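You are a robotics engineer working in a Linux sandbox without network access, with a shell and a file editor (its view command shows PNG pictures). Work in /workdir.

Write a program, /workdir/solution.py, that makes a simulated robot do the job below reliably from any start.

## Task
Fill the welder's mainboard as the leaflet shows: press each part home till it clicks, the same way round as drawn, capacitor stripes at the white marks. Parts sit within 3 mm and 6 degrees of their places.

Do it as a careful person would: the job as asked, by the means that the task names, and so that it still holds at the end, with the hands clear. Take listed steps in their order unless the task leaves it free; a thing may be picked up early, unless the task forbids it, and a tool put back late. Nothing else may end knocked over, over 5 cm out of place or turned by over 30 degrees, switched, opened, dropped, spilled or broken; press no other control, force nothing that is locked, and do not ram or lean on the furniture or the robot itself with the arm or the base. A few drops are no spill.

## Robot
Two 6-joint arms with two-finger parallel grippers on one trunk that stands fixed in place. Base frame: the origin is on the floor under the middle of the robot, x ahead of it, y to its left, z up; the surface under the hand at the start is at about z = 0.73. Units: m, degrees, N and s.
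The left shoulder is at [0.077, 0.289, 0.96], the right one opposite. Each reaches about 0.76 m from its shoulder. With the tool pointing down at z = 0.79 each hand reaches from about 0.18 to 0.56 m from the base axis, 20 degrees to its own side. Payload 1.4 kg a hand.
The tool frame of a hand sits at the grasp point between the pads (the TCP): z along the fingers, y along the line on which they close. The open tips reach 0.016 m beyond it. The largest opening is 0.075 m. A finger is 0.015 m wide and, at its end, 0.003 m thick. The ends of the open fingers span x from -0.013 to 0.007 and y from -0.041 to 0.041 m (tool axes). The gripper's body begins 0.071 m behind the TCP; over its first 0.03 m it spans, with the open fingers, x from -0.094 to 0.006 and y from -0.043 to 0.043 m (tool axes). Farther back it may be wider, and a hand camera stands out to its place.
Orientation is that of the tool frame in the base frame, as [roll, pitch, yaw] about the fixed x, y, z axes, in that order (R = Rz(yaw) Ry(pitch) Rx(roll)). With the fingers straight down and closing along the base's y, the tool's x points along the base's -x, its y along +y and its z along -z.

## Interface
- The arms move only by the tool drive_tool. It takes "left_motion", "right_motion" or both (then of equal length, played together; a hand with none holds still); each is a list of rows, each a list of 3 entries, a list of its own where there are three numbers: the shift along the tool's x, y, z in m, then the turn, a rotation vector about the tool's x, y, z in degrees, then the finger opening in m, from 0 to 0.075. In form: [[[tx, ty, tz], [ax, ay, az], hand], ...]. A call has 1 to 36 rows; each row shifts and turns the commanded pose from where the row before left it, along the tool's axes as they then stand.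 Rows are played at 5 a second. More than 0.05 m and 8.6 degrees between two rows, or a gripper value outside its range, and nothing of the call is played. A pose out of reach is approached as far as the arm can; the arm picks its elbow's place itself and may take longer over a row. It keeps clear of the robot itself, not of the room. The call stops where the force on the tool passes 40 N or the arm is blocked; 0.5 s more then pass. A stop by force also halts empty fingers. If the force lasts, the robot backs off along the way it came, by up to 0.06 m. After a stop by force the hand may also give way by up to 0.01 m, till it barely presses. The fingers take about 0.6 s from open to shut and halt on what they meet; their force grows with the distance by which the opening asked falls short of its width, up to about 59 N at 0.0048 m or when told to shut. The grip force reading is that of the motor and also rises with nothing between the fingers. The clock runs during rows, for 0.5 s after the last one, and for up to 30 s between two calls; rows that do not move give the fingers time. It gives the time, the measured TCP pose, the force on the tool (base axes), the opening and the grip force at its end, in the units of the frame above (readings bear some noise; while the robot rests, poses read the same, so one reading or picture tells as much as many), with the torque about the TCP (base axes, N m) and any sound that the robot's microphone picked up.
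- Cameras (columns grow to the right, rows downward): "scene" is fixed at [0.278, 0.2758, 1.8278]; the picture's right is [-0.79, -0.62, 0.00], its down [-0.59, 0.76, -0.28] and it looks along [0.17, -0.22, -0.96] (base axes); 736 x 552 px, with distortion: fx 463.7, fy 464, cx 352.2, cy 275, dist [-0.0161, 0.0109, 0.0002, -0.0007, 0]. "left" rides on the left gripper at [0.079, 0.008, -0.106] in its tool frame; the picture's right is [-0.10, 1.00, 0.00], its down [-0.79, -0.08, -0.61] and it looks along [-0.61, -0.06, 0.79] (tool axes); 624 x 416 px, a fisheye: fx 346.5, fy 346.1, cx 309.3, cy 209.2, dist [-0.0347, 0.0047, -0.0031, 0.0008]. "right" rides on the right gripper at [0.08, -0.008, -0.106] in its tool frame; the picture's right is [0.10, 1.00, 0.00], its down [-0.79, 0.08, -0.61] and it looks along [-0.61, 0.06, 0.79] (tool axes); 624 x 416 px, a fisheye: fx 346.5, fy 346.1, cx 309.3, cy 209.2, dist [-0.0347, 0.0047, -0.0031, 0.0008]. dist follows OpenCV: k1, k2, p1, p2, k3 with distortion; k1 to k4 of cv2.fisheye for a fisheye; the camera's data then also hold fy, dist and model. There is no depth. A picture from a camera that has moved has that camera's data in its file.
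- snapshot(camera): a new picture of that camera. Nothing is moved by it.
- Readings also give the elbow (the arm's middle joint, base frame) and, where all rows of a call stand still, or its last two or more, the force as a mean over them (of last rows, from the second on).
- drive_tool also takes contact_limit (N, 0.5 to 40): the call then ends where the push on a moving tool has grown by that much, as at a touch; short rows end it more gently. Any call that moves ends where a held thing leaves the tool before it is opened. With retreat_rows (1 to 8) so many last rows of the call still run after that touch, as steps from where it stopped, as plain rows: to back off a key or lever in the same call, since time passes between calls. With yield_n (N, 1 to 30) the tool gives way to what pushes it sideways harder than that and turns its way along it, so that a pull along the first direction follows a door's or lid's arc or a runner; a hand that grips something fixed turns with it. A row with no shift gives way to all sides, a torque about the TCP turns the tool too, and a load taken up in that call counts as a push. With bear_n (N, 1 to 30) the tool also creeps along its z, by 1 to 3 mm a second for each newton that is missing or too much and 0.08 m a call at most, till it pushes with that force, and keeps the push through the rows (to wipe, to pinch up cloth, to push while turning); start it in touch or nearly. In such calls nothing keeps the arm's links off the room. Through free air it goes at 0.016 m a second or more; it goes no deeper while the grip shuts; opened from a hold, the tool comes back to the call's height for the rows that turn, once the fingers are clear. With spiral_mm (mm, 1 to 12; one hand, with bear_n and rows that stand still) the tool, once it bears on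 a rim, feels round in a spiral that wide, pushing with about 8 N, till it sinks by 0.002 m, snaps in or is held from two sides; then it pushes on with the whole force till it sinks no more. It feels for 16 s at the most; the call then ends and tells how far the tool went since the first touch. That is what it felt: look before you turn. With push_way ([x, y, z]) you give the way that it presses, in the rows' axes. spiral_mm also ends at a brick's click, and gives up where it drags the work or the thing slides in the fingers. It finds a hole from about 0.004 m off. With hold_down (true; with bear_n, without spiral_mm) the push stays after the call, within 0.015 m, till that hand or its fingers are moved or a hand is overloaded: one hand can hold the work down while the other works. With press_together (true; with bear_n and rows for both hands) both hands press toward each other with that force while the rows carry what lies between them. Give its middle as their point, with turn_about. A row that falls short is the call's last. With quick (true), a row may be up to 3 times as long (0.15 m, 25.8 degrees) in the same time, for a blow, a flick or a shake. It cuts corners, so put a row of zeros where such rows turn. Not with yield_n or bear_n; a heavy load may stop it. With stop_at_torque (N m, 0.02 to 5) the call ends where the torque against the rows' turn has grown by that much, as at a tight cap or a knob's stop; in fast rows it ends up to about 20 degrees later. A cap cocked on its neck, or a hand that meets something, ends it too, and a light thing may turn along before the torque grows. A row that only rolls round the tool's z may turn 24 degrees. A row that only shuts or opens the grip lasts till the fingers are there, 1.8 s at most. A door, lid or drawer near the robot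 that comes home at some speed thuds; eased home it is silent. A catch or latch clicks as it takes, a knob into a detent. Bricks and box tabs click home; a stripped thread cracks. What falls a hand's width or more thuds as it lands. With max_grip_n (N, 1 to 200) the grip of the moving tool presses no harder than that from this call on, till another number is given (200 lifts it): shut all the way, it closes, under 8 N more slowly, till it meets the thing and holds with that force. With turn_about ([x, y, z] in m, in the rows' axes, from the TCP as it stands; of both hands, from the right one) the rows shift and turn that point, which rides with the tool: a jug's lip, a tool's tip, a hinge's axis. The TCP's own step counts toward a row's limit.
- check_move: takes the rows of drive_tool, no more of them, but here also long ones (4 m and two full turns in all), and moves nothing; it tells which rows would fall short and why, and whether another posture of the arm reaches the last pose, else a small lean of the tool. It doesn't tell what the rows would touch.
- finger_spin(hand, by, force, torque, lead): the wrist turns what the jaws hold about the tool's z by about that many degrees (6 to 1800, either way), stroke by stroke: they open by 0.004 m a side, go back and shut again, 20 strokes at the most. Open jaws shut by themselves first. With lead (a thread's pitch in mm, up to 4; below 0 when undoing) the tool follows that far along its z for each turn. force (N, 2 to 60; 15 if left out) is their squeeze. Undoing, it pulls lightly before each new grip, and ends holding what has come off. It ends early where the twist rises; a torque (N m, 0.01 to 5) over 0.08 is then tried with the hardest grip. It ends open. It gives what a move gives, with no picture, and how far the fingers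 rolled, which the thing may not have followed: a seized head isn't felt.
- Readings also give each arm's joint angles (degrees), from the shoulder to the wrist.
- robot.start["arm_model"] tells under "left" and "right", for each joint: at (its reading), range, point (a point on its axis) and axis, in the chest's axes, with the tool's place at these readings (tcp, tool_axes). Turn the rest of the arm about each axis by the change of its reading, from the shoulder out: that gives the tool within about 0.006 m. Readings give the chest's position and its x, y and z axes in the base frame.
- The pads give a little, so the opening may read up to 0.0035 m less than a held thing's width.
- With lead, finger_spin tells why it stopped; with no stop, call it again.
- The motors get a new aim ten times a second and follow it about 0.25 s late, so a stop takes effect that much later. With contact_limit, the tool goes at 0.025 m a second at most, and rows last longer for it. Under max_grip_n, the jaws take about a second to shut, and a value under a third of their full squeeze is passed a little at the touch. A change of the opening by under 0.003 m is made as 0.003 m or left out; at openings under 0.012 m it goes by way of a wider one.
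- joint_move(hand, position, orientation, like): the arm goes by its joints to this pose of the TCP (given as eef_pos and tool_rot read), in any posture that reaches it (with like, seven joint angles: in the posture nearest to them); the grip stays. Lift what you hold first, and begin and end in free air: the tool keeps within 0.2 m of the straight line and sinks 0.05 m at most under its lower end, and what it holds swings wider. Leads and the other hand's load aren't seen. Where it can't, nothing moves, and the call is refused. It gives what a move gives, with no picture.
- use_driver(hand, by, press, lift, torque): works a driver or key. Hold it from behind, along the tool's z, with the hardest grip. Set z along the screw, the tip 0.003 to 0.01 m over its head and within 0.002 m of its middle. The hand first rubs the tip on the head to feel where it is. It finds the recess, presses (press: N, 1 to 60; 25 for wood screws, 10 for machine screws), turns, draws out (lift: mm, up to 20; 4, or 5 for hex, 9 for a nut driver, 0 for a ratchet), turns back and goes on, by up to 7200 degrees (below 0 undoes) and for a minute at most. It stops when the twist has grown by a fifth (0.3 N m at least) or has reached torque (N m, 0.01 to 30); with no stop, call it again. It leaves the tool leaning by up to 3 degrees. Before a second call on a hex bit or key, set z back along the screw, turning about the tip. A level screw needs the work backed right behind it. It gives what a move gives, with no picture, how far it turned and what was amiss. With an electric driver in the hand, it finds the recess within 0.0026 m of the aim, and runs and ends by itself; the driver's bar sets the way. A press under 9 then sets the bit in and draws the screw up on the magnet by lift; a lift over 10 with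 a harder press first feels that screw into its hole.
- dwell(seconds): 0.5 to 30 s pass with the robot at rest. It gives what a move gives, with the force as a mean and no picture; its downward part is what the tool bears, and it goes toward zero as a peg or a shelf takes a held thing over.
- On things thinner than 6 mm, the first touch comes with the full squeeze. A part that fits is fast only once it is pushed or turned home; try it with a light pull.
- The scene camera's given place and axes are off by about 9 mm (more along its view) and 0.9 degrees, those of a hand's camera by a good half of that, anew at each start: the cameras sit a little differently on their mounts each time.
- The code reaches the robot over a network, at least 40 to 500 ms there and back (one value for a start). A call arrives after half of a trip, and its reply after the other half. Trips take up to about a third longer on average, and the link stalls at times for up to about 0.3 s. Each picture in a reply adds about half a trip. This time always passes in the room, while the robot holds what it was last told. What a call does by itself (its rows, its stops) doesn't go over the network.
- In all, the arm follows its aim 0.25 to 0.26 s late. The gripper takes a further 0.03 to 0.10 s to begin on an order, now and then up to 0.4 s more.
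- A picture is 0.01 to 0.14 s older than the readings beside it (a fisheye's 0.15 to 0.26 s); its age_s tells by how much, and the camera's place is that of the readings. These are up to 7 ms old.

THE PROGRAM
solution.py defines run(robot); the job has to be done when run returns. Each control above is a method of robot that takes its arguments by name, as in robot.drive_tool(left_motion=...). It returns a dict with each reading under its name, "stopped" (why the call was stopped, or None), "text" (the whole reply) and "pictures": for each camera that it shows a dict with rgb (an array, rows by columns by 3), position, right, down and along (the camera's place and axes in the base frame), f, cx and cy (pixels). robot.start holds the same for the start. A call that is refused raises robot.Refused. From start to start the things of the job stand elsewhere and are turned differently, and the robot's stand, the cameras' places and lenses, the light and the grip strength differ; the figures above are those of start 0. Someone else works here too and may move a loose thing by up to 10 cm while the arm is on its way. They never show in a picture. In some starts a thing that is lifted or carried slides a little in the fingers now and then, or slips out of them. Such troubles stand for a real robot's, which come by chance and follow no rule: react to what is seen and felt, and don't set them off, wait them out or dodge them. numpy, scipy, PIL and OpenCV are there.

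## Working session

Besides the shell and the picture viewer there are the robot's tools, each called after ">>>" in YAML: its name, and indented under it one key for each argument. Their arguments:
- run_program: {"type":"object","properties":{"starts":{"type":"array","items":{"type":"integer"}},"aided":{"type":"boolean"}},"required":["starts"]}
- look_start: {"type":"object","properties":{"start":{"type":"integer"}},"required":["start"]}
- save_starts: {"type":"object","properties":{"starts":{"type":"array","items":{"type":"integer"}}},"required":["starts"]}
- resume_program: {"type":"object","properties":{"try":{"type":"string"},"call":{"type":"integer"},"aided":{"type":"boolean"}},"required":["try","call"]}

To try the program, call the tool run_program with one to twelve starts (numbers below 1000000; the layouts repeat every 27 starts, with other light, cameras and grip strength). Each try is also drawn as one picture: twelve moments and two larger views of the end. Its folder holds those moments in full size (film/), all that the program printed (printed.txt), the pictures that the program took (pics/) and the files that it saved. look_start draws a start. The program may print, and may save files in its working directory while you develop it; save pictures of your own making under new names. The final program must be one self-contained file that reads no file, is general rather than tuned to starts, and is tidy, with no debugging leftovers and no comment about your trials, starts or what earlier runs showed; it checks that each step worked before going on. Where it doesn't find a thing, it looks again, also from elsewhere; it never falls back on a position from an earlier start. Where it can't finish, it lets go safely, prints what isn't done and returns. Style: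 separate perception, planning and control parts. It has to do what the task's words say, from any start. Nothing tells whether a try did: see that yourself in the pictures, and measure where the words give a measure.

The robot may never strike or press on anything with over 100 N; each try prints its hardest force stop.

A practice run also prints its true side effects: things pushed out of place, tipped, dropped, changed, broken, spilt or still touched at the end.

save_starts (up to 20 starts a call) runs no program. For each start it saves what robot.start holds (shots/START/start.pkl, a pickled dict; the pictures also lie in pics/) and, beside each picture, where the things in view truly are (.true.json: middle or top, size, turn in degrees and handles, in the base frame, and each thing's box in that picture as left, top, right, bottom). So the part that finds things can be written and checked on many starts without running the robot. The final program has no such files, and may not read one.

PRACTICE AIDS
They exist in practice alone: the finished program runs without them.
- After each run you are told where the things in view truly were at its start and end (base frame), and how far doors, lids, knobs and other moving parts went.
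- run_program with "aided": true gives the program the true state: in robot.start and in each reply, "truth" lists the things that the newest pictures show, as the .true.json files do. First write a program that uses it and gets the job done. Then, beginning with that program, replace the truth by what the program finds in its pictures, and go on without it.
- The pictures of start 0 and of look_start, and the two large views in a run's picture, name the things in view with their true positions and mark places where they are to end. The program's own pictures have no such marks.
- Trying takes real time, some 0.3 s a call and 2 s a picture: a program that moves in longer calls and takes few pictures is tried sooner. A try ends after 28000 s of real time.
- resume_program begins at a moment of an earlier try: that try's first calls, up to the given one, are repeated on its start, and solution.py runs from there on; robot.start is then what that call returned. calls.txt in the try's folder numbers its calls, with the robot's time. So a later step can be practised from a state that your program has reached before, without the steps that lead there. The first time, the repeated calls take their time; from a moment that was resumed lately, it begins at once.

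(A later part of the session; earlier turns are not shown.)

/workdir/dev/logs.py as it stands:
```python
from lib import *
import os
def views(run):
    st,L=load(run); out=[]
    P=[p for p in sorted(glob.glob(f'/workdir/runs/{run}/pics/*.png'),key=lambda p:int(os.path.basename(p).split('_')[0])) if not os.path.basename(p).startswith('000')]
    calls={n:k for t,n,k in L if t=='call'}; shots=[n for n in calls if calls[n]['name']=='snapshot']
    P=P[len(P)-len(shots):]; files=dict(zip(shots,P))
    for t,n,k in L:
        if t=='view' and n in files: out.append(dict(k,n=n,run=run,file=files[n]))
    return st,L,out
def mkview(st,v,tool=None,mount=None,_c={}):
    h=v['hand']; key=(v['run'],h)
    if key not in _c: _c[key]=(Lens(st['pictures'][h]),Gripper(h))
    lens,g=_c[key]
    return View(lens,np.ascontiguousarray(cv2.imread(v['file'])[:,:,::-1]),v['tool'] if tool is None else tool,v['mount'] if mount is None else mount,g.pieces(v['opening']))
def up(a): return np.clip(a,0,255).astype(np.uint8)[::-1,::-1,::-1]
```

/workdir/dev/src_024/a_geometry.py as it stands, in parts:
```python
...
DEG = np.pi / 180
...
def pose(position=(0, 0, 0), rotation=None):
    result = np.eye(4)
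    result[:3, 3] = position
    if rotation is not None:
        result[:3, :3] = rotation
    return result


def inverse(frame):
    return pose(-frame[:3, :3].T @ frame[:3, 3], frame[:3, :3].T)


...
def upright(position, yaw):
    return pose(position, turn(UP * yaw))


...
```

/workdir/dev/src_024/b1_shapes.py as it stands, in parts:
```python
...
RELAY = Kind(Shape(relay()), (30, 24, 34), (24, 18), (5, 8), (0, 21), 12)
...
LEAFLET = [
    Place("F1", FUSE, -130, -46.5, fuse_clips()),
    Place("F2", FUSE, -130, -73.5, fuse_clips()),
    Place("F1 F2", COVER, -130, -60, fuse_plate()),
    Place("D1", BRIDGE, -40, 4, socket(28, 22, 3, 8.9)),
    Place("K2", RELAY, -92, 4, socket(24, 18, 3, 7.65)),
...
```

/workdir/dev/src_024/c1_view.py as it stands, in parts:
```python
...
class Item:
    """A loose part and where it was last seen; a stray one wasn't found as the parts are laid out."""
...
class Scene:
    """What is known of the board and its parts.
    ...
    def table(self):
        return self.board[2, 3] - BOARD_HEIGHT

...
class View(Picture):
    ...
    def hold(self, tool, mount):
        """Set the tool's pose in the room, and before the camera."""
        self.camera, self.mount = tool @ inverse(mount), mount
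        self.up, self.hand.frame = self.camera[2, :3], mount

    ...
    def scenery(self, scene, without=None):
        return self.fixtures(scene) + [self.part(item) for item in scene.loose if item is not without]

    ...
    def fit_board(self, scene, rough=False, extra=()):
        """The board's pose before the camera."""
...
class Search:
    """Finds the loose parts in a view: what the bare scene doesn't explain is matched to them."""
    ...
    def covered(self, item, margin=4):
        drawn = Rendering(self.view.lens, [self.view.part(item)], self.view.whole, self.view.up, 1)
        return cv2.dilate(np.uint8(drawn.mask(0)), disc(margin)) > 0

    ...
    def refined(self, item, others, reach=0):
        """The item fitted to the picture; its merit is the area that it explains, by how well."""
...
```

```bash
cd /workdir/dev; cat src/c1_view.py
```

```text
TABLE = 0.73
WORK_AREA = np.array([[0.24, -0.62], [0.72, 0.62]])
SIGHT = 0.42
UNLIKE = 9.0
# Cells of the table behind the board, in the board's frame.
BEHIND_BOARD = np.dstack(np.meshgrid(row(181, 5 * MM), np.arange(0.09, 0.3, 5 * MM), -BOARD_HEIGHT))


class Item:
    """A loose part and where it was last seen; a stray one wasn't found as the parts are laid out."""

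    def __init__(self, kind, frame, stray=False):
        self.kind, self.frame, self.stray = kind, frame, stray
        self.merit = self.likeness = self.fill = 0.0

    def centre(self):
        return apply(self.frame, self.kind.middle)

    def squared(self):
        return upright(self.frame[:3, 3], yaw_of(self.frame))


class Scene:
    """What is known of the board and its parts.

    sought is the part in work, as last known; dropped, the kinds of which one may have fallen on the board.
    """

    def __init__(self):
        self.board = None
        self.filled = []
        self.loose = []
        self.sought = None
        self.dropped = set()
        self.paper = np.zeros(BEHIND_BOARD.shape[:2], np.float32)
        self.stand = None

    def place_stand(self, votes):
        """Put the leaflet's stand, in the board's frame, where a strip of paper has mat before it and at both sides."""
        self.paper += votes
        foot = best_placing(self.paper, BEHIND_BOARD, range(-21, 22, 3), lambda points: (
            2 * within(points, (-0.21, 0), (0.21, 0.03)) - within(points, (-0.24, -0.03), (0.24, 0.03))))
        self.stand = foot @ pose((0, -4 * MM, 0), turn([-12 * DEG, 0, 0]))

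    def move_board(self, board):
        """Take a better estimate of the board's pose; the parts were placed by it."""
        for item in self.loose:
            item.frame = board @ inverse(self.board) @ item.frame
        self.board = board

    def items(self, kind):
        return [item for item in self.loose if item.kind.base is kind]

    def missing(self, kind):
        """How many parts of this kind are neither seated nor known to lie somewhere."""
        return sum(place.kind is kind and place not in self.filled for place in LEAFLET) - len(self.items(kind))

    def table(self):
        return self.board[2, 3] - BOARD_HEIGHT

    def on_table(self):
        return [item for item in self.loose if item.frame[2, 3] < self.table() + BOARD_HEIGHT / 2]

    def board_pieces(self):
        return ([(BARE_BOARD, HERE)] + [(place.shape, place.frame) for place in LEAFLET]
                + [(shape, place.seat) for place in self.filled for shape, _ in place.kind.pieces])


def within(points, low, high):
    return ((points[..., :2] > low) & (points[..., :2] < high)).all(axis=-1)


def best_placing(votes, cells, yaws, pattern):
    """The pose, among these cells and degrees of yaw, at which a pattern of weights gathers the most votes."""
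    steps = row(101, cells[0, 1, 0] - cells[0, 0, 0])
    offsets, placings = np.dstack(np.meshgrid(steps, steps, 0)), []
    for yaw in np.radians(yaws):
        score = cv2.filter2D(votes, -1, np.float32(pattern(offsets @ turn(UP * yaw))), borderType=cv2.BORDER_CONSTANT)
        placings.append((score.max(), upright(cells[np.unravel_index(score.argmax(), score.shape)], yaw)))
    return max(placings, key=lambda placing: placing[0])[1]


def disc(radius):
    return cv2.getStructuringElement(cv2.MORPH_ELLIPSE, (2 * radius + 1,) * 2)


def mat_blue(image):
    red, green, blue = np.moveaxis(image, -1, 0)
    return (blue > 1.15 * red) & (blue > green) & (green > 0.72 * blue) & (blue > 80)


def tones(image):
    return np.log(np.asarray(image, np.float32) + 30)


def mismatch(seen, expected, shade, tint):
    """How unlike two colours are, given their leeway in brightness and in hue."""
    difference = tones(seen) - tones(expected)
    light = difference.mean(axis=-1)
    hue = ((difference - light[..., None]) ** 2).sum(axis=-1)
    return np.minimum((light / shade) ** 2 + hue / tint ** 2, UNLIKE)


def surface(image, region, colour):
    """A plain surface's colour across the picture, continued under what lies on it."""
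    small = cv2.resize(image, None, fx=0.25, fy=0.25, interpolation=cv2.INTER_AREA)
    region = cv2.resize(np.float32(region), None, fx=0.25, fy=0.25, interpolation=cv2.INTER_AREA) > 0.99
    plain = np.float32(colour)
    for shade, tint, reach in ((0.3, 0.07, 10), (0.16, 0.05, 6), (0.13, 0.04, 4), (0.12, 0.035, 3)):
        weight = np.float32(region * (1 - mismatch(small, plain, shade, tint) / UNLIKE) ** 2 + 1e-6)
        stack = np.dstack([small * weight[..., None], weight])
        stack = blurred(stack, reach) + 0.01 * blurred(stack, 4 * reach)
        plain = stack[..., :3] / stack[..., 3:]
    return cv2.resize(plain, image.shape[1::-1])


def grip_prior(kind, grip, slide, sink, pitch):
    """How far a held part may slide between the pads, sink, and pitch about them."""
    closing, up = np.eye(3)[1], grip[:3, 2]
    frame = pose(apply(grip, kind.pinch), np.c_[np.cross(closing, up), closing, up])
    return carried(spread((slide, 0.7, sink), (1, pitch, 5 if kind.round else 1)), inverse(frame) @ grip)


class View(Picture):
    """A hand camera's picture with its place in the room."""

    def __init__(self, lens, rgb, tool, mount, hand_pieces):
        super().__init__(lens, rgb, UP)
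        self.hand = Body(hand_pieces, mount)
        self.whole = np.r_[0, 0, lens.size]
        self.hold(tool, mount)
        self.balance()

    def hold(self, tool, mount):
        """Set the tool's pose in the room, and before the camera."""
        self.camera, self.mount = tool @ inverse(mount), mount
        self.up, self.hand.frame = self.camera[2, :3], mount

    def balance(self):
        """Scale the colours so that the mat has its usual one."""
        image = self.image[::4, ::4]
        mat = mat_blue(image) & (image[..., 2] < 250)
        if mat.sum() > 200:
            self.image *= np.float32(MAT) / np.median(image[mat], axis=0)

    def body(self, pieces, frame, glossy=False):
        return Body(pieces, inverse(self.camera) @ frame, glossy)

    def part(self, item):
        return self.body(item.kind.pieces, item.frame, item.kind is FUSE)

    def fixtures(self, scene):
        return [self.body(scene.board_pieces(), scene.board), self.body([(CRADLE, HERE)], scene.board), self.hand]

    def scenery(self, scene, without=None):
        return self.fixtures(scene) + [self.part(item) for item in scene.loose if item is not without]

    def ground(self, pixels, height):
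        """Where the rays through these pixels meet a level plane."""
        rays = self.lens.ray(pixels) @ self.camera[:3, :3].T
        return self.camera[:3, 3] + rays * (height - self.camera[2, 3]) / np.minimum(rays[..., 2:], -0.05)

    def pixel(self, point):
        return self.lens.project(apply(inverse(self.camera), point))

    def sample(self, layer, points):
        return cv2.remap(layer, np.float32(self.pixel(points)), None, cv2.INTER_LINEAR)

    def exposure(self, body, others):
        """The share of a body that is in the picture and not hidden."""
        pixels = self.lens.project(body.points())
        window = self.lens.window(body.points(), 1)
        if (window[2:] - window[:2]).min() < 4:
            return 0.0
        shown, alone = (Rendering(self.lens, bodies, window, self.up, 1).mask(0).sum()
                        for bodies in ([body] + others, [body]))
        return shown / max(alone, 1) * ((pixels > 0) & (pixels < self.lens.size)).all(axis=1).mean()

    def guess_board(self):
        """The board's rough pose: where a rectangle of its size takes in the most green and the least mat."""
        red, green, blue = np.moveaxis(blurred(self.image, 1.5), -1, 0)
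        votes = np.float32((green > 1.25 * red) & (green > 1.15 * blue)) - ((blue > 1.25 * red) & (blue > 1.1 * green))
        votes[Rendering(self.lens, [self.hand], self.whole, self.up, 1).mask(0)] = 0
        cells = np.dstack(np.meshgrid(*(np.arange(*span, 4 * MM) for span in WORK_AREA.T), TABLE + BOARD_HEIGHT))
        corner = BARE_BOARD.outline.max(axis=0)[:2]
        return best_placing(self.sample(votes, cells), cells, range(-135, -45, 2),
                            lambda points: within(points, -corner, corner))

    def paper_votes(self, scene):
        """For the cells behind the board: 1 where something covers the mat, -1 where it is bare, 0 where unseen."""
        votes = np.float32(1 - 2 * mat_blue(blurred(self.image, 1.5)))
        votes[Rendering(self.lens, self.scenery(scene), self.whole, self.up, 1).patch > 0] = 0
        return self.sample(votes, apply(scene.board, BEHIND_BOARD))

    def fit_board(self, scene, rough=False, extra=()):
        """The board's pose before the camera."""
        bodies = self.scenery(scene) + list(extra)
        if rough:
            whole = [Body(bodies[0].pieces + bodies[1].pieces, bodies[0].frame), self.hand]
            self.slide(whole, 0, 60, 5)
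            bodies[0].frame = self.fit(whole, 0, spread(20, 5), (8, 6, 4, 3)).frame
        for scale in (3, 1.8, 1):
            bodies[1].frame = bodies[0].frame
            fit = self.fit(bodies, 0, spread(5, 1.5), (scale,))
        return fit

    def fit_item(self, item, others, prior, reach=0, scales=(4, 2.5, 1.5, 1)):
        """A part's pose in the room; the prior is in the room's axes."""
        bodies = [self.part(item)] + others
        if reach:
            self.slide(bodies, 0, reach, 2.5)
            self.keep_height(bodies[0], item)
        fit = self.fit(bodies, 0, carried(prior, pose(rotation=item.frame[:3, :3])), scales)
        fit.frame = self.camera @ fit.frame
        return fit

    def find_held(self, kind, taken, scene):
        """The held part's pose before the camera, and whether it has slid from where it was taken."""
        others = self.scenery(scene)

        def fitted(grip, *leeway):
            bodies = [Body(kind.pieces, self.mount @ grip)] + others
            return self.fit(bodies, 0, grip_prior(kind, grip, *leeway), (2.5, 1.5, 1, 1))

        def best(fits):
            return max(fits, key=lambda fit: fit.likeness)

        fit = unmoved = fitted(taken, 0.2, 3, 0.03)
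        depths = np.arange(4 * MM, kind.size[2] - kind.tips - 2 * MM, 5 * MM)
        if fit.likeness < 0.8:
            sunk = best(fitted(taken @ pose(-UP * depth), 0.2, 2, 0.03) for depth in depths)
            fit = sunk if sunk.likeness > max(fit.likeness + 0.15, 0.65) else fit
        if fit.likeness < 0.55 and kind is not FUSE:
            swung = best(fitted(turned(taken @ pose(-UP * depth), kind.pinch + UP * depth, [0, pitch * DEG, 0]), 3, 4, 5)
                         for depth in (0, 8 * MM) for pitch in (-39, -26, -13, 13, 26, 39))
            if swung.likeness > max(fit.likeness + 0.25, 0.7) and angle_between(fit.frame, swung.frame) > 11 * DEG:
                fit = swung
        return fit, fit is not unmoved

    def keep_height(self, body, item):
        """Move a body along its ray, back to the item's height."""
        seen = apply(body.frame, item.kind.middle)
        share = (item.centre()[2] - self.camera[2, 3]) / min(self.camera[2, :3] @ seen, -0.02)
        body.frame = shifted(body.frame, seen * (share - 1))


def find_mount(opened, shut):
    """Where the tool truly sits before the camera, from views of the open and of the shut fingers."""
    prior, pairs = carried(spread((2.8, 2.8, 5.5), 0.4), opened.mount), []
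    for depth in np.arange(-21, 22, 7) * MM:
        bodies = [Body(opened.hand.pieces, shifted(opened.mount, UP * depth))]
        opened.slide(bodies, 0, 45, 3)
        first = opened.fit(bodies, 0, prior, (6, 4, 3, 3, 2, 2, 1.5, 1, 1), opened.mount)
        bodies = [Body(shut.hand.pieces, first.frame)]
        pairs.append((first, shut.fit(bodies, 0, prior + 0.1 * first.information, (2, 1.5, 1, 1))))
    first, second = max(pairs, key=lambda pair: sum(fit.likeness * fit.support for fit in pair))
    return Fit(second.frame, likeness=min(first.likeness, second.likeness))


class Search:
    """Finds the loose parts in a view: what the bare scene doesn't explain is matched to them."""

    def __init__(self, view, scene):
        self.view, self.scene = view, scene
        bare = view.fixtures(scene) + [view.body([(STAND, HERE)], scene.board @ scene.stand)]
        drawn = Rendering(view.lens, bare, view.whole, view.up, 1)
        points = view.ground(np.dstack(np.meshgrid(*map(np.arange, view.lens.size))), scene.table())[..., :2]
        near = within(points, *WORK_AREA) & (np.linalg.norm(points - view.camera[:2, 3], axis=-1) < SIGHT)
        on_mat = drawn.patch == 0
        on_board, on_sockets = ((drawn.paints == paint).all(axis=1)[drawn.patch] for paint in (PCB, BLACK))
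        self.novelty = mismatch(view.image, drawn.paint(drawn.match_colours(view.image, 1.5)), 0.3, 0.1)
        for region, colour, tint in ((on_mat, MAT, 0.035), (on_board, PCB, 0.07)):
            plain = surface(view.image, region & near, colour)
            shade = np.where(view.image.sum(axis=-1) < plain.sum(axis=-1), 0.17, 0.09)
            self.novelty[region] = mismatch(view.image, plain, shade, tint)[region]
        table = self.table_top(points, on_mat & near & (mismatch(view.image, MAT, 0.3, 0.06) < 4))
        self.on_mat, self.on_board = (cv2.erode(np.uint8(region & near), disc(2)) > 0
                                      for region in (on_mat & table, on_board | on_sockets))

    @staticmethod
    def table_top(points, mat):
        """Pixels that lie within the outline of the mat."""
        mat = cv2.erode(np.uint8(mat), disc(2)) > 0
        cells = np.clip((points - WORK_AREA[0]) / (2 * MM), 0, 999).astype(np.int32)
        plan = np.zeros((1000, 1000), np.uint8)
        if mat.any():
            cv2.fillConvexPoly(plan, cv2.convexHull(cells[mat]), 1)
        return plan[cells[..., 1], cells[..., 0]] > 0

    def run(self):
        """Bring the scene's loose parts up to date; gives the new ones."""
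        scene, sought = self.scene, self.scene.sought
        self.update()
        poses = laid_out_poses(scene.table())
        if sought is None or scene.missing(sought.kind.base) <= 0:
            return self.discover(poses, self.on_mat)
        lost = sought.kind.base
        found = self.discover({**poses, **stray_poses(sought, scene.table())}, self.on_mat, lost)
        if scene.missing(lost) > 0 and lost in scene.dropped:
            found += self.discover(stray_poses(sought, scene.board[2, 3] + 3 * MM), self.on_board, lost)
        return found

    def update(self):
        """Follow the known parts that are in view, and forget those that have gone."""
        view, scene = self.view, self.scene
        for item in sorted(scene.loose, key=self.distance):
            others = view.scenery(scene, item)
            if self.distance(item) > SIGHT or view.exposure(view.part(item), others) < 0.75:
                continue
            found = self.refined(item, others, reach=14)
            if (found.likeness > 0.5 and found.fill > 0.1 and not self.overlaps(found, item)
                    and not (item.stray and self.mistaken(found, others))):
                item.frame, item.likeness = found.frame, found.likeness
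            else:
                scene.loose.remove(item)

    def mistaken(self, item, others):
        """Whether the same part in another attitude matches clearly better."""
        rival = self.explain(self.view.pixel(item.centre()), stray_poses(item, item.frame[2, 3]), others)
        return rival is not None and rival.merit > 1.25 * item.merit

    def discover(self, poses, region, lost=None):
        """Add to the scene the parts that lie in a region, each in one of its given poses."""
        view, found = self.view, []
        left = np.float32(region & (self.novelty > 0.6 * UNLIKE))
        for item in self.scene.loose:
            left[self.covered(item)] = 0
        for _ in range(20):
            _, strength, _, seed = cv2.minMaxLoc(blurred(left, 3.5) * left)
            if strength < 0.55:
                break
            item = self.explain(np.array(seed), poses, view.scenery(self.scene))
            cv2.circle(left, seed, 12, 0, -1)
            if item and item.fill > 0.25 and item.likeness > 0.72:
                item.stray = item.kind.base is lost
                left[self.covered(item)] = 0
                if self.stands_out(item):
                    self.scene.loose.append(item)
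                    found.append(item)
        return found

    def distance(self, item):
        return np.linalg.norm(item.centre() - self.view.camera[:3, 3])

    def covered(self, item, margin=4):
        drawn = Rendering(self.view.lens, [self.view.part(item)], self.view.whole, self.view.up, 1)
        return cv2.dilate(np.uint8(drawn.mask(0)), disc(margin)) > 0

    def stands_out(self, item):
        """Whether a part is in full view, and more than a piece of the leaflet or another large thing."""
        view, scene = self.view, self.scene
        if within(apply(inverse(scene.board @ scene.stand), item.centre()), (-0.26, -0.02), (0.26, 0.2)):
            return False
        around = self.covered(item, 9) & ~self.covered(item)
        for other in scene.loose:
            around &= ~self.covered(other)
        return (around.any() and (self.novelty[around] > 0.6 * UNLIKE).mean() < 0.4
                and view.exposure(view.part(item), view.scenery(scene)) > 0.75 and not self.overlaps(item))

    def overlaps(self, item, former=None):
        return any(np.linalg.norm(item.centre() - other.centre()) < 0.4 * (min(item.kind.size) + min(other.kind.size))
                   for other in self.scene.loose if other is not former)

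    def explain(self, seed, poses, others):
        """The part that best accounts for the pixels round a seed."""
        guesses = [sorted((self.placed(kind, frame, seed) for frame in frames), key=lambda item: -item.merit)[:2]
                   for kind, frames in poses.items()]
        leading = sorted(guesses, key=lambda pair: -pair[0].merit)[:3 if len(poses) == len(KINDS) else 5]
        fitted = [self.refined(item, others) for pair in leading for item in pair if item.merit > 0]
        return max(fitted, key=lambda item: item.merit, default=None)

    def placed(self, kind, frame, seed):
        """A part in this attitude, moved round the seed to where its colours match best."""
        view = self.view
        height = apply(frame, kind.middle)[2]
        item = Item(kind, shifted(frame, view.ground(seed, height) - apply(frame, kind.middle)))
        body = view.part(item)
        reach = int(0.4 * np.ptp(view.lens.project(body.points()), axis=0).max()) + 2
        _, item.merit, _, best = cv2.minMaxLoc(self.gains([body], reach)[0])
        item.frame = shifted(item.frame, view.ground(seed + best - reach, height) - item.centre())
        return item

    def gains(self, bodies, reach):
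        """By how many pixels the first body explains the picture better, at each shift; and its area."""
        view = self.view
        window = view.lens.window(bodies[0].points(), 1)
        total = np.zeros((2 * reach + 1,) * 2, np.float32)
        if (window[2:] - window[:2]).min() < 4:
            return total, 1
        drawn = Rendering(view.lens, bodies, window, view.up, 1)
        size, middle = tuple(window[2:] - window[:2] + 2 * reach), tuple((window[2:] + window[:2] - 1) / 2)
        image, novelty = (cv2.getRectSubPix(np.float32(layer), size, middle) for layer in (view.image, self.novelty))
        shown = drawn.mask(0)
        levels = np.round(drawn.colours[:, 0] / drawn.paints[:, 0] * 3)
        classes = np.unique(np.c_[drawn.paints, levels], axis=0, return_inverse=True)[1].ravel()[drawn.patch]
        for index in np.unique(classes[shown]):
            mask = shown & (classes == index)
            colour = drawn.colours[drawn.patch[mask]].mean(axis=0)
            gain = novelty - mismatch(image, colour, 0.27, 0.075 + 0.3 * tones(colour).std()) - 1
            total += cv2.matchTemplate(np.float32(gain), np.float32(mask), cv2.TM_CCORR)
        return total / UNLIKE, max(shown.sum(), 1)

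    def refined(self, item, others, reach=0):
        """The item fitted to the picture; its merit is the area that it explains, by how well."""
        fit = self.view.fit_item(item, others, spread((8, 8, 2.5), (1, 1, 20)), reach, (3, 2, 1.3, 1))
        item = Item(item.kind, fit.frame, item.stray)
        gain, area = self.gains([self.view.part(item)] + others, 0)
        item.likeness, item.fill = fit.likeness, gain[0, 0] / area
        item.merit = gain[0, 0] * max(fit.likeness - 0.5, 0) ** 2
        return item


def laid_out_poses(table):
    """Upright poses in which the parts are laid out."""
    return {kind: [upright(UP * table, (yaw - 90) * DEG) for yaw in (-36, -12, 12, 36)] for kind in KINDS}


def stray_poses(last, level):
    """Poses in which a part may have come to rest; of those that look the same, the nearest to its last one."""
    base, before, poses = last.kind.base, last.frame @ last.kind.attitude, {}
    alike = range(0, 360, 360 if base.sided else 90 if base is COVER else 180)
    for kind, yaw in itertools.product(base.stances, range(0, 360, 24)):
        frame = upright(UP * level, yaw * DEG)
        turns = [angle_between(before, frame @ kind.attitude @ upright(0, spin * DEG)) for spin in alike]
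        if turns[0] < min(turns) + 15 * DEG:
            poses.setdefault(kind, []).append(frame)
    return poses
```

```bash
cd /workdir/dev; cat ov.py; cat > m9.py <<'E'
from ov import *
run='025_start108'; st,L,V=views(run); ims=[]
for n in (262,265,267,272,287,292):
    v=min(V,key=lambda v:abs(v['n']-n)); w=mkview(st,v); ims.append(up(w.image))
cv2.imwrite('/tmp/a.png',np.vstack([np.hstack(ims[:3]),np.hstack(ims[3:])]))
E
python3 m9.py
```

```text
from logs import *
def obs(run):
    st,L,V=views(run); byn={v['n']:v for v in V}; out=[]
    for t,n,k in L:
        if t=='observe' and n in byn: out.append(dict(byn[n],**k))
    return st,out
def edges(w,bodies,win,z=3):
    x0,y0,x1,y1=win
    im=cv2.resize(np.clip(w.image[y0:y1,x0:x1],0,255).astype(np.uint8),None,fx=z,fy=z,interpolation=cv2.INTER_CUBIC)
    w.lens.rays.setdefault(z,None)
    if w.lens.rays[z] is None: w.lens.rays[z]=w.lens.grid(z)
    r=Rendering(w.lens,bodies,np.array(win),w.up,z); P=r.patch
    e=np.zeros(P.shape,bool); e[1:]|=P[1:]!=P[:-1]; e[:,1:]|=P[:,1:]!=P[:,:-1]
    o=im.copy(); own=r.owners[P]; o[e]=(0,255,255); o[e&(own==0)]=(255,0,255)
    g=lambda a:(255*(a/255.)**.7).astype(np.uint8)
    return up(g(im)),up(g(o))
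def bodies_of(w,o):
    sc=Scene(); sc.filled=[LEAFLET[i] for i in o['filled']]
    return [Body([(KINDS[o['kind']].shape,HERE)],o['part']),Body(sc.board_pieces(),o['board']),w.hand]
def show(st,o,half=(80,70),z=3):
    w=mkview(st,o); b=bodies_of(w,o); c=w.lens.project(apply(o['part'],[0,0,.012])).astype(int)
    c=np.clip(c,half,w.lens.size-half); return edges(w,b,np.r_[c-half,c+half],z)
if __name__=='__main__':
    ims=[]
    for a in sys.argv[1:]:
        s,n=a.split(':'); st,O=obs(s if '_' in s else f'010_start{s}'); o=min(O,key=lambda o:abs(o['n']-int(n))); print(o['n'],KINDS[o['kind']].name); ims+=show(st,o)
    montage(ims,4)
```

View /tmp/a.png

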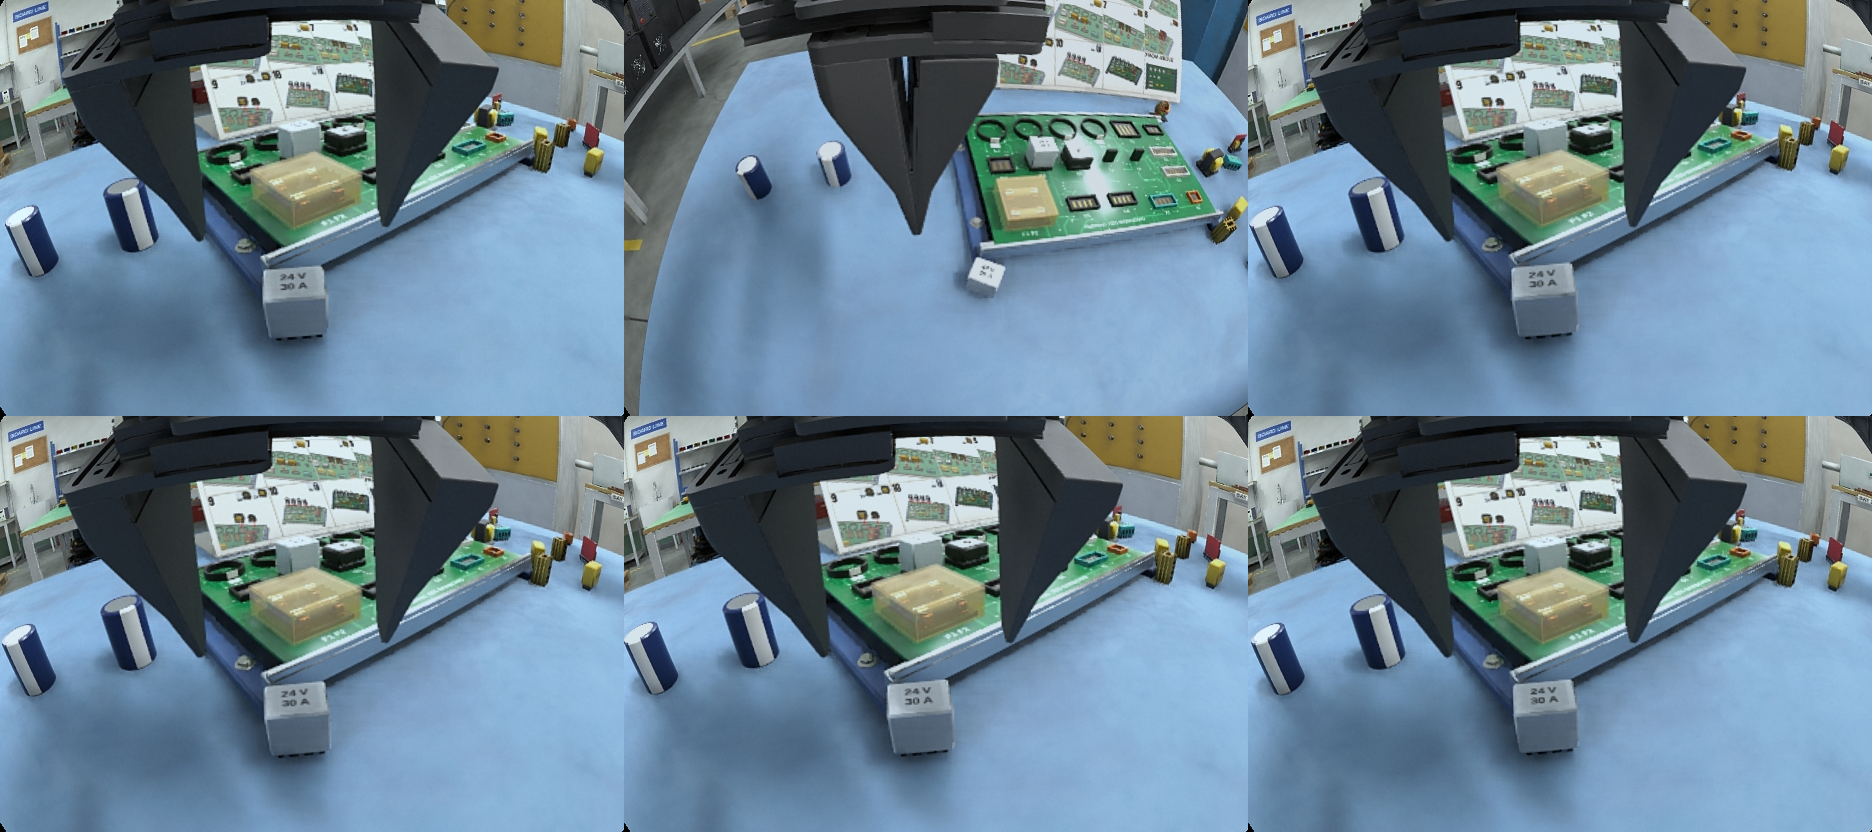

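```bash
cd /workdir/dev; cat src/c0_render.py; cat > m10.py <<'E'
from ov import *
run='025_start108'; st,L,V=views(run)
lay=[(n,k) for t,n,k in L if t=='layout'][0]
for n in (262,265,267,272,287,292):
    sc=Scene(); sc.board=lay[1]['board']; sc.filled=LEAFLET[:5]; sc.stand=pose((0,.2,-.03))
    v=min(V,key=lambda v:abs(v['n']-n)); w=mkview(st,v)
    fit=w.fit_board(sc,rough=True); w.hold(sc.board@inverse(fit.frame)@w.mount,w.mount)
    it=Item(RELAY,upright((0.393,0.207,sc.table()),-120*DEG)); sc.loose=[it]
    S=Search(w,sc); f=S.refined(it,w.scenery(sc,it),reach=14)
    print(n,round(fit.likeness,2),f.likeness,f.fill,f.frame[:3,3], w.image[S.covered(f,0)].mean(axis=0), S.novelty[S.covered(f,0)].mean())
E
python3 m10.py
```

```text
# -------------------------------------------------------------- Perception

class Lens:
    """A fisheye lens: points to pixels, and the ray of every pixel."""

    def __init__(self, data):
        self.focal = np.array([data["f"], data["fy"]])
        self.centre = np.array([data["cx"], data["cy"]])
        self.dist = np.array(data["dist"], float)
        self.size = np.array(data["rgb"].shape[1::-1])
        self.rays = {fine: self.grid(fine) for fine in (1, 2)}

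    def bend(self, angle):
        return angle * np.polyval(np.r_[self.dist[::-1], 1], angle ** 2)

    def grid(self, fine):
        columns, rows = (((np.arange(n * fine) + 0.5) / fine - 0.5) for n in self.size)
        pixels = np.stack(np.meshgrid(columns, rows), axis=-1)
        return np.ascontiguousarray(np.moveaxis(self.ray(pixels), -1, 0), np.float32)

    def ray(self, pixels):
        flat = (np.asarray(pixels) - self.centre) / self.focal
        radius = np.linalg.norm(flat, axis=-1, keepdims=True) + 1e-9
        angles = np.linspace(0, 1.4, 2000)
        angle = np.interp(radius, self.bend(angles), angles)
        return np.concatenate([flat / radius * np.sin(angle), np.cos(angle)], axis=-1)

    def project(self, points):
        radius = np.hypot(points[..., 0], points[..., 1]) + 1e-9
        angle = np.minimum(np.arctan2(radius, points[..., 2]), 1.4)
        return self.centre + self.focal * points[..., :2] * (self.bend(angle) / radius)[..., None]

    def flow(self, frame, points):
        """Pixel motion of a body's points for a small step of its pose."""
        seen = apply(frame, points)
        pixels = self.project(seen)
        slope = np.stack([self.project(seen + 1e-5 * axis) - pixels for axis in frame[:3, :3].T], -1) / 1e-5
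        return np.concatenate([slope, np.cross(points[:, None], slope)], axis=-1)

    def window(self, points, margin):
        """Left, top, right and bottom of the pixels that hold these points."""
        pixels = self.project(points)
        low = np.clip(np.floor(pixels.min(axis=0)) - margin, 0, self.size)
        high = np.clip(np.ceil(pixels.max(axis=0)) + margin, 0, self.size)
        return np.r_[low, high].astype(int)


class Body:
    """Shapes that move as one, with their pose in the camera's frame; a glossy one is matched by hue alone."""

    def __init__(self, pieces, frame, glossy=False):
        self.pieces, self.frame, self.glossy = pieces, frame, glossy

    def points(self):
        return np.vstack([apply(self.frame @ place, shape.outline) for shape, place in self.pieces])


class Rendering:
    """Which patch of which body each ray of a window meets first."""

    def __init__(self, lens, bodies, window, up, fine):
        self.window, self.fine = window, fine
        left, top, right, bottom = window * fine
        self.rays = lens.rays[fine][:, top:bottom, left:right]
        self.nearness = np.zeros(self.rays.shape[1:], np.float32)
        self.patch = np.zeros(self.rays.shape[1:], np.int32)
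        self.backdrop = None
        paints, lights, owners = [np.float32([MAT])], [[1.0]], [-1]
        for index, body in enumerate(bodies):
            for shape, place in body.pieces:
                frame = body.frame @ place
                self.draw(lens, shape, frame, len(owners))
                paints.append(shape.colours)
                lights.append(shape.normals(inverse(frame)[:3, 3]) @ frame[:3, :3].T @ up)
                owners += [index] * len(shape.colours)
        self.paints = np.vstack(paints)
        shading = np.stack([np.interp(np.concatenate(lights), (-1, 0, 1), channel) for channel in SHADING], axis=1)
        self.colours = np.float32(self.paints * shading)
        self.owners = np.array(owners)

    def draw(self, lens, shape, frame, first):
        pixels = (lens.project(apply(frame, shape.outline)) - self.window[:2]) * self.fine
        size = self.patch.shape[::-1]
        lows = np.clip(np.minimum.reduceat(pixels, shape.starts) - 2 * self.fine, 0, size).astype(int)
        highs = np.clip(np.maximum.reduceat(pixels, shape.starts) + 3 * self.fine, 0, size).astype(int)
        eye = inverse(frame)[:3, 3]
        for solid in np.flatnonzero((highs > lows).all(axis=1)):
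            planes = shape.planes[solid]
            height = planes[:, :3] @ eye + planes[:, 3]
            front = height > 0
            if not front.any():
                continue
            area = np.s_[lows[solid, 1]:highs[solid, 1], lows[solid, 0]:highs[solid, 0]]
            rays = self.rays[(slice(None),) + area]
            slopes = (planes[:, :3] @ frame[:3, :3].T / -height[:, None]).astype(np.float32)
            flat = rays.reshape(3, -1)
            entries, exits = slopes[front] @ flat, slopes[~front] @ flat
            entry = entries.min(axis=0)
            hit = entry > np.maximum(exits.max(axis=0), self.nearness[area].ravel())
            mask = hit.reshape(rays.shape[1:])
            self.nearness[area][mask] = entry[hit]
            self.patch[area][mask] = first + shape.patches[solid][front][entries[:, hit].argmin(axis=0)]

    def coarse(self, values):
        return values[::self.fine, ::self.fine]

    def mask(self, index):
        return self.owners[self.coarse(self.patch)] == index

    def paint(self, colours):
        image = np.take(colours, self.patch, axis=0)
        if self.backdrop is not None:
            image += self.backdrop * (self.patch == 0)[..., None]
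        if self.fine > 1:
            image = cv2.resize(image, None, fx=1 / self.fine, fy=1 / self.fine, interpolation=cv2.INTER_AREA)
        return blurred(image, LENS_BLUR)

    def match_colours(self, image, slack):
        """Patch colours as this picture shows them, given so many pixels of misfit."""
        patch = self.patch
        inside = np.ones(patch.shape, np.uint8)
        inside[1:] &= patch[1:] == patch[:-1]
        inside[:, 1:] &= patch[:, 1:] == patch[:, :-1]
        depth = self.coarse(cv2.distanceTransform(inside, cv2.DIST_L2, 3)) / self.fine + 0.3
        weight = np.minimum(depth / (1.5 * slack), 1).ravel() ** 3
        labels = self.coarse(patch).ravel()
        area = np.bincount(labels, weight, len(self.colours))[:, None]
        stiffness = 6 * slack ** 2
        colours = self.colours.copy()
        self.match_backdrop(image - colours[0], (weight * (labels == 0)).reshape(depth.shape), slack)
        for _ in range(2):
            error = (image - self.paint(colours)).reshape(-1, 3)
            total = np.stack([np.bincount(labels, weight * e, len(colours)) for e in error.T], axis=1)
            colours += (total + stiffness * (self.colours - colours)) / (area + stiffness)
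        return colours

    def match_backdrop(self, tint, weight, slack):
        """What no body covers is continued from the picture round it."""
        stack = np.dstack([tint * weight[..., None], weight]).astype(np.float32)
        small = cv2.resize(stack, None, fx=0.25, fy=0.25, interpolation=cv2.INTER_AREA)
        small = blurred(small, 0.6 + 0.4 * slack) + 0.01 * blurred(small, 4 + slack)
        self.backdrop = cv2.resize(small[..., :3] / (small[..., 3:] + 1e-5), self.patch.shape[::-1])

    def nearest(self, reach):
        """Per pixel, the nearest body within reach and its distance."""
        key = np.floor(self.coarse(self.nearness) * 1000) * 64 + self.owners[self.coarse(self.patch)] + 1
        key = cv2.dilate(key.astype(np.float32), np.ones((2 * reach + 1,) * 2, np.uint8))
        return key % 64 - 1, 1000 / np.maximum(key // 64, 1)


LENS_BLUR = 0.85
# Red, green and blue light on faces that look down, sideways and up.
SHADING = ((0.3, 0.54, 1.0), (0.34, 0.58, 1.0), (0.4, 0.63, 1.0))


def blurred(image, sigma):
    return cv2.GaussianBlur(image, (0, 0), sigma, borderType=cv2.BORDER_REPLICATE)


def contrast(image, scale):
    """The picture's structure at one scale, free of slow changes in the light."""
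    return blurred(image, scale) - blurred(image, 3 * scale + 1)


def hues(image):
    """The picture with its light and shade taken out."""
    return 170 * image / (np.abs(image).mean(axis=-1, keepdims=True) + 1)


def crop(image, window):
    return image[window[1]:window[3], window[0]:window[2]]


class Fit:
    """A body's pose as found in a picture, how certain it is and how well it matches."""

    def __init__(self, frame, information=None, likeness=0.0, support=0):
        self.frame = frame
        self.information = np.zeros((6, 6)) if information is None else information
        self.likeness = likeness
        self.support = support


class Picture:
    """A hand camera's picture, to which bodies are fitted."""

    def __init__(self, lens, rgb, up):
        self.lens, self.up = lens, up
        self.image = rgb.astype(np.float32)

    def compare(self, bodies, index, scale, margin=0):
        """Rendering round one body, with the picture and the model at this scale."""
        window = self.lens.window(bodies[index].points(), int(4 * scale + 6 + margin))
        size = window[2:] - window[:2]
        if size.min() < 12:
            return None
        view = Rendering(self.lens, bodies, window, self.up, 2 if size.prod() < 40000 and scale < 2 else 1)
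        image = crop(self.image, window)
        model = view.paint(view.match_colours(image, scale + margin))
        if bodies[index].glossy:
            image, model = hues(image), hues(model)
        return view, contrast(image, scale), contrast(model, scale)

    def fit(self, bodies, index, prior, scales, expected=None):
        """Move one body till it matches the picture, from coarse scales to fine ones."""
        expected = bodies[index].frame if expected is None else expected
        for scale in scales:
            result = self.fit_once(bodies, index, expected, prior, scale)
            bodies[index].frame = result.frame
        return result

    def fit_once(self, bodies, index, expected, prior, scale):
        frame = bodies[index].frame
        compared = self.compare(bodies, index, scale)
        if compared is None:
            return Fit(frame)
        view, seen, model = compared
        owner, distance = view.nearest(int(1.5 * scale + 1.5))
        slope = np.stack([cv2.Sobel(model, -1, *order, scale=1 / 8) for order in ((1, 0), (0, 1))], axis=-1)
        strength = np.einsum("yxcd,yxcd->yx", slope, slope)
        usable = np.zeros(owner.shape, bool)
        stride = max(1, int(scale / 1.4))
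        usable[2:-2:stride, 2:-2:stride] = True
        rows, columns = np.nonzero(usable & (owner == index) & (strength > (3.0 / scale) ** 2))
        if len(rows) < 20:
            return Fit(frame)
        thinning = len(rows) // 9000 + 1
        rows, columns = rows[::thinning], columns[::thinning]
        rays = crop(np.moveaxis(self.lens.rays[1], 0, -1), view.window)[rows, columns]
        points = apply(inverse(frame), rays * distance[rows, columns, None])
        slope, strength, wanted = slope[rows, columns], strength[rows, columns], model[rows, columns]
        jacobian = slope @ self.lens.flow(frame, points)
        variance = 2.0 ** 2 + strength * (0.35 * scale) ** 2
        share = thinning * stride ** 2 / (25 * scale)
        for _ in range(8):
            pixels = (self.lens.project(apply(frame, points)) - view.window[:2]).astype(np.float32)
            found = cv2.remap(seen, pixels[:, None], None, cv2.INTER_LINEAR, borderMode=cv2.BORDER_REPLICATE)[:, 0]
            error = found - wanted
            weight = share / (variance + 0.25 * (error ** 2).sum(axis=1))
            weighted = (jacobian * weight[:, None, None]).reshape(-1, 6)
            information = weighted.T @ jacobian.reshape(-1, 6)
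            gradient = weighted.T @ error.ravel() + prior @ step_between(expected, frame)
            frame = frame @ step_pose(-np.linalg.solve(information + prior, gradient))
        even = 1 / variance[:, None]
        likeness = (even * found * wanted).sum() / np.sqrt((even * found ** 2).sum() * (even * wanted ** 2).sum() + 1e-9)
        return Fit(frame, information, likeness, len(rows) * thinning * stride ** 2)

    def slide(self, bodies, index, reach, scale):
        """Shift one body across the view, by up to reach pixels, to its best match."""
        compared = self.compare(bodies, index, scale, reach)
        if compared is None:
            return
        view, seen, model = compared
        owner, distance = view.nearest(int(1.5 * scale + 1.5))
        mine = owner == index
        if mine.sum() < 30:
            return
        seen, model = (image / np.sqrt(np.linalg.norm(image, axis=2, keepdims=True) + 4) for image in (seen, model))
        padded = cv2.copyMakeBorder(seen, *[reach] * 4, cv2.BORDER_CONSTANT)
        score = cv2.matchTemplate(padded, model * mine[..., None], cv2.TM_CCORR)
        shift = np.array(cv2.minMaxLoc(score)[3]) - reach
        middle = np.argwhere(mine).mean(axis=0)[::-1] + view.window[:2]
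        move = (self.lens.ray(middle + shift) - self.lens.ray(middle)) * np.median(distance[mine])
        bodies[index].frame = shifted(bodies[index].frame, move)
262 0.81 0.8948884 -0.011453025159319133 [0.39 0.21 0.73] [104.   119.73 133.  ] 2.9060748
265 0.85 0.93486625 0.6674333794850921 [0.39 0.21 0.73] [163.78 176.53 187.99] 7.4766517
267 0.82 0.89068353 -0.010763314859197286 [0.39 0.21 0.73] [104.06 119.52 134.17] 2.9198492
272 0.8 0.8888449 -0.012920423367500948 [0.39 0.21 0.73] [104.57 119.98 134.52] 2.8760087
287 0.81 0.8959877 0.02802703251780854 [0.39 0.21 0.73] [108.91 124.05 138.33] 2.9822094
292 0.81 0.8907677 -0.012545616381942013 [0.39 0.21 0.73] [103.19 118.75 132.72] 2.922687
```

```bash
cd /workdir/runs; for r in 019_* 02[245]_*; do [ -f $r/say.txt ] && awk -v r=$r '/PLAN/{pl=$0} /look False/{print r,pl; print "     ",$0; getline; print "     ",$0}' $r/say.txt; done | cut -c1-170 | grep -v "^025_start108" | head -90; echo; cat 02[245]_*/say.txt | awk '$2=="look" && $3=="True"{print $NF}' | sort -n | head -20 | tr '\n' ' '
```

```text
019_start55  308 PLAN C6 right tilt 0 side 0 cost 0.0 [ 0.31  -0.197  0.725] DETOUR snubber h4 -> snubber [ 0.36 -0.04] h-1 t0
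       310 look False False [('snubber', array([ 0.266, -0.16 ,  0.727]))] [0. 0. 0. 0. 0. 0.] 0.93
       310 PLAN C6 right tilt 0 side 0 cost 1.0 [ 0.266 -0.16   0.727] DETOUR snubber h94 -> snubber [ 0.36 -0.04] h89 t0
019_start56  252 PLAN X1 right tilt 15 side -1 cost 2.0 [ 0.324 -0.28   0.734] 
       255 look False False [('terminal_4', array([ 0.313, -0.209,  0.733]))] [0. 0. 0. 0. 0. 0.] 0.88
       255 PLAN X1 right tilt 15 side -1 cost 2.7 [ 0.313 -0.209  0.733] 
019_start58  238 PLAN X2 right tilt 20 side -1 cost 0.0 [ 0.393 -0.427  0.732] 
       240 look False False [('terminal_2', array([ 0.476, -0.426,  0.729]))] [0. 0. 0. 0. 0. 0.] 0.9
       240 PLAN X2 right tilt 20 side -1 cost 0.0 [ 0.476 -0.426  0.729] 
022_start34  504 PLAN L1 right tilt 30 side 1 cost 0.6 [ 0.53  -0.239  0.733] 
       506 look False False [] [0. 0. 0. 0. 0. 0.] 0.5
       509 search right (0.43, 0.2, 0.95, -25, 8) [('choke', array([ 0.532, -0.24 ,  0.727]), -56, 0.74)]
022_start34  509 PLAN L1 right tilt 30 side 1 cost 0.6 [ 0.532 -0.24   0.727] 
       511 look False False [] [0. 0. 0. 0. 0. 0.] 0.74
       514 search right (0.43, 0.2, 0.95, -25, 8) [('choke', array([ 0.532, -0.24 ,  0.727]), -56, 0.75)]
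022_start34  514 PLAN L1 right tilt 30 side 1 cost 0.6 [ 0.532 -0.24   0.727] 
       516 look False False [] [0. 0. 0. 0. 0. 0.] 0.75
       519 search right (0.43, 0.2, 0.95, -25, 8) [('choke', array([ 0.532, -0.24 ,  0.728]), -56, 0.74)]
022_start34  519 PLAN L1 right tilt 30 side 1 cost 0.6 [ 0.532 -0.24   0.728] 
       521 look False False [] [0. 0. 0. 0. 0. 0.] 0.74
       524 search right (0.43, 0.2, 0.95, -25, 8) [('choke', array([ 0.532, -0.24 ,  0.728]), -55, 0.78)]
022_start59  397 PLAN C5 right tilt 30 side 1 cost 0.6 [ 0.39  -0.208  0.727] 
       400 look False False [('snubber', array([ 0.35 , -0.163,  0.726]))] [0. 0. 0. 0. 0. 0.] 0.96
       400 PLAN C5 right tilt 30 side 1 cost 4.3 [ 0.35  -0.163  0.726] 
022_start59  661 PLAN Q1 right tilt 40 side -1 cost 10.1 [ 0.536 -0.283  0.725] 
       664 look False False [('heat_sink', array([ 0.547, -0.296,  0.724]))] [0. 0. 0. 0. 0. 0.] 0.97
       664 PLAN Q1 right tilt 40 side -1 cost 10.1 [ 0.547 -0.296  0.724] 
022_start59  676 PLAN Q1 right tilt 35 side -1 cost 11.6 [ 0.546 -0.297  0.725] 
       679 look False False [('heat_sink', array([ 0.559, -0.298,  0.724]))] [0. 0. 0. 0. 0. 0.] 0.97
       679 PLAN Q1 right tilt 25 side -1 cost 12.4 [ 0.579 -0.189  0.726] 
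022_start59  794 PLAN Q2 right tilt 0 side 0 cost 8.5 [ 0.529 -0.267  0.723] DETOUR heat_sink h106 -> heat_sink [ 0.36 -0.08] h92 t0
       797 look False False [('heat_sink', array([ 0.544, -0.278,  0.726]))] [0. 0. 0. 0. 0. 0.] 0.97
       797 PLAN Q2 right tilt 30 side 0 cost 13.6 [ 0.544 -0.278  0.726] DETOUR heat_sink h-48 -> heat_sink [ 0.36 -0.08] h-63 t30
022_start59  949 PLAN G2 right tilt 30 side -1 cost 5.0 [ 0.478 -0.326  0.726] 
       952 look False False [('card', array([ 0.477, -0.311,  0.725]))] [0. 0. 0. 0. 0. 0.] 0.95
       952 PLAN G2 right tilt 30 side -1 cost 5.0 [ 0.555 -0.408  0.723] 
022_start59 1107 PLAN T1 right tilt 35 side 1 cost 1.1 [ 0.54  -0.523  0.724] 
      1110 look False False [] [0. 0. 0. 0. 0. 0.] 0.81
      1110 PLAN T1 right tilt 35 side 1 cost 1.4 [ 0.661 -0.224  0.723] 
022_start73  299 PLAN C5 right tilt 35 side 1 cost 1.1 [ 0.427 -0.242  0.726] 
       301 look False False [] [0. 0. 0. 0. 0. 0.] 0.93
       304 search right (0.34, 0.27, 0.95, 0, 0) [('snubber', array([ 0.403, -0.303,  0.727]), -56, 0.97)]
022_start84  387 PLAN C6 right tilt 35 side -1 cost 4.8 [ 0.408 -0.157  0.727] 
       390 look False False [('snubber', array([ 0.363, -0.128,  0.728]))] [0. 0. 0. 0. 0. 0.] 0.78
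       390 PLAN C6 left tilt 25 side -1 cost 0.1 [ 0.363 -0.128  0.728] 
024_start81  471 PLAN L1 right tilt 40 side 0 cost 6.9 [ 0.661 -0.183  0.728] DETOUR choke h0 -> choke [ 0.56 -0.32] h1 t40
       474 look False False [] [0. 0. 0. 0. 0. 0.] 0.62
       477 search right (0.5, 0.3, 0.94, 0, 8) [('choke/2', array([ 0.7  , -0.186,  0.728]), 85, 0.78)]
024_start82  100 PLAN F1 F2 left tilt 20 side -1 cost 0.0 [0.495 0.501 0.726] 
       102 look False False [('cover', array([0.526, 0.577, 0.727]))] [0. 0. 0. 0. 0. 0.] 0.89
       102 PLAN F1 F2 left tilt 25 side -1 cost 0.1 [0.526 0.577 0.727] 
024_start88  613 PLAN L1 right tilt 30 side 1 cost 0.7 [ 0.51  -0.243  0.729] 
       617 look False False [] [0. 0. 0. 0. 0. 0.] 0.74
       620 search right (0.43, 0.2, 0.95, -25, 8) [('choke', array([ 0.532, -0.239,  0.729]), -56, 0.72)]
024_start95   45 PLAN F1 left tilt 5 side -1 cost 1.5 [0.464 0.252 0.731] 
        48 look False False [] [0. 0. 0. 0. 0. 0.] 0.9
        51 search left (0.34, 0.27, 0.95, 0, 0) [('fuse', array([0.388, 0.262, 0.731]), -71, 0.94)]
024_start95   78 PLAN F2 left tilt 0 side 0 cost 1.0 [0.388 0.261 0.73 ] DETOUR fuse h-71 -> fuse [0.36 0.16] h-90 t0
        80 look False False [('fuse', array([0.391, 0.261, 0.733]))] [0. 0. 0. 0. 0. 0.] 0.94
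        80 PLAN F2 left tilt 0 side 0 cost 1.0 [0.391 0.261 0.733] DETOUR fuse h-72 -> fuse [0.36 0.16] h-90 t0
       262 look False False [('fuse', array([0.422, 0.182, 0.729]))] [0. 0. 0. 0. 0. 0.] 0.89
       265 search left (0.34, 0.27, 0.95, 0, 0) [('relay', array([0.393, 0.207, 0.727]), -120, 0.94)]
       267 look False False [] [0. 0. 0. 0. 0. 0.] 0.94
       270 search left (0.34, 0.27, 0.95, 0, 0) [('relay', array([0.393, 0.207, 0.726]), -120, 0.89)]
       272 look False False [] [0. 0. 0. 0. 0. 0.] 0.89
       275 search left (0.34, 0.27, 0.95, 0, 0) [('relay', array([0.393, 0.207, 0.727]), -120, 0.92)]
       277 look False False [('fuse', array([0.427, 0.189, 0.731]))] [0. 0. 0. 0. 0. 0.] 0.92
       280 search left (0.34, 0.27, 0.95, 0, 0) [('relay', array([0.393, 0.207, 0.727]), -120, 0.92)]
       282 look False False [('fuse', array([0.416, 0.178, 0.729]))] [0. 0. 0. 0. 0. 0.] 0.92
       285 search left (0.34, 0.27, 0.95, 0, 0) [('relay', array([0.394, 0.207, 0.726]), -120, 0.93)]
       287 look False False [] [0. 0. 0. 0. 0. 0.] 0.93
       290 search left (0.34, 0.27, 0.95, 0, 0) [('relay', array([0.394, 0.207, 0.728]), -120, 0.92)]
       292 look False False [] [0. 0. 0. 0. 0. 0.] 0.92
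       295 search left (0.34, 0.27, 0.95, 0, 0) [('relay', array([0.394, 0.207, 0.727]), -120, 0.92)]
       297 look False False [] [0. 0. 0. 0. 0. 0.] 0.92
       300 search left (0.34, 0.27, 0.95, 0, 0) [('relay', array([0.394, 0.207, 0.727]), -120, 0.91)]
       302 look False False [] [0. 0. 0. 0. 0. 0.] 0.91
       302 PLAN X1 right tilt 20 side -1 cost 0.0 [ 0.538 -0.313  0.731] 
       308 look False False [('terminal_4', array([ 0.483, -0.386,  0.732]))] [0. 0. 0. 0. 0. 0.] 0.97
       308 PLAN X1 right tilt 20 side -1 cost 0.0 [ 0.483 -0.386  0.732] 
025_start109   47 PLAN F1 left tilt 5 side -1 cost 1.5 [0.512 0.318 0.728] 
        50 look False False [] [0. 0. 0. 0. 0. 0.] 0.86
        53 search left (0.42, 0.38, 0.96, 25, 5) [('fuse', array([0.46 , 0.288, 0.727]), -88, 0.92)]
025_start81  137 PLAN F1 F2 left tilt 15 side -1 cost 1.6 [0.417 0.47  0.718] 
       142 look False False [('cover', array([0.483, 0.481, 0.729]))] [0. 0. 0. 0. 0. 0.] 0.94
       142 PLAN F1 F2 left tilt 15 side -1 cost 1.6 [0.483 0.481 0.729] 

0.5 0.51 0.53 0.53 0.53 0.54 0.56 0.56 0.56 0.56 0.57 0.57 0.57 0.58 0.59 0.59 0.59 0.6 0.6 0.6 
```

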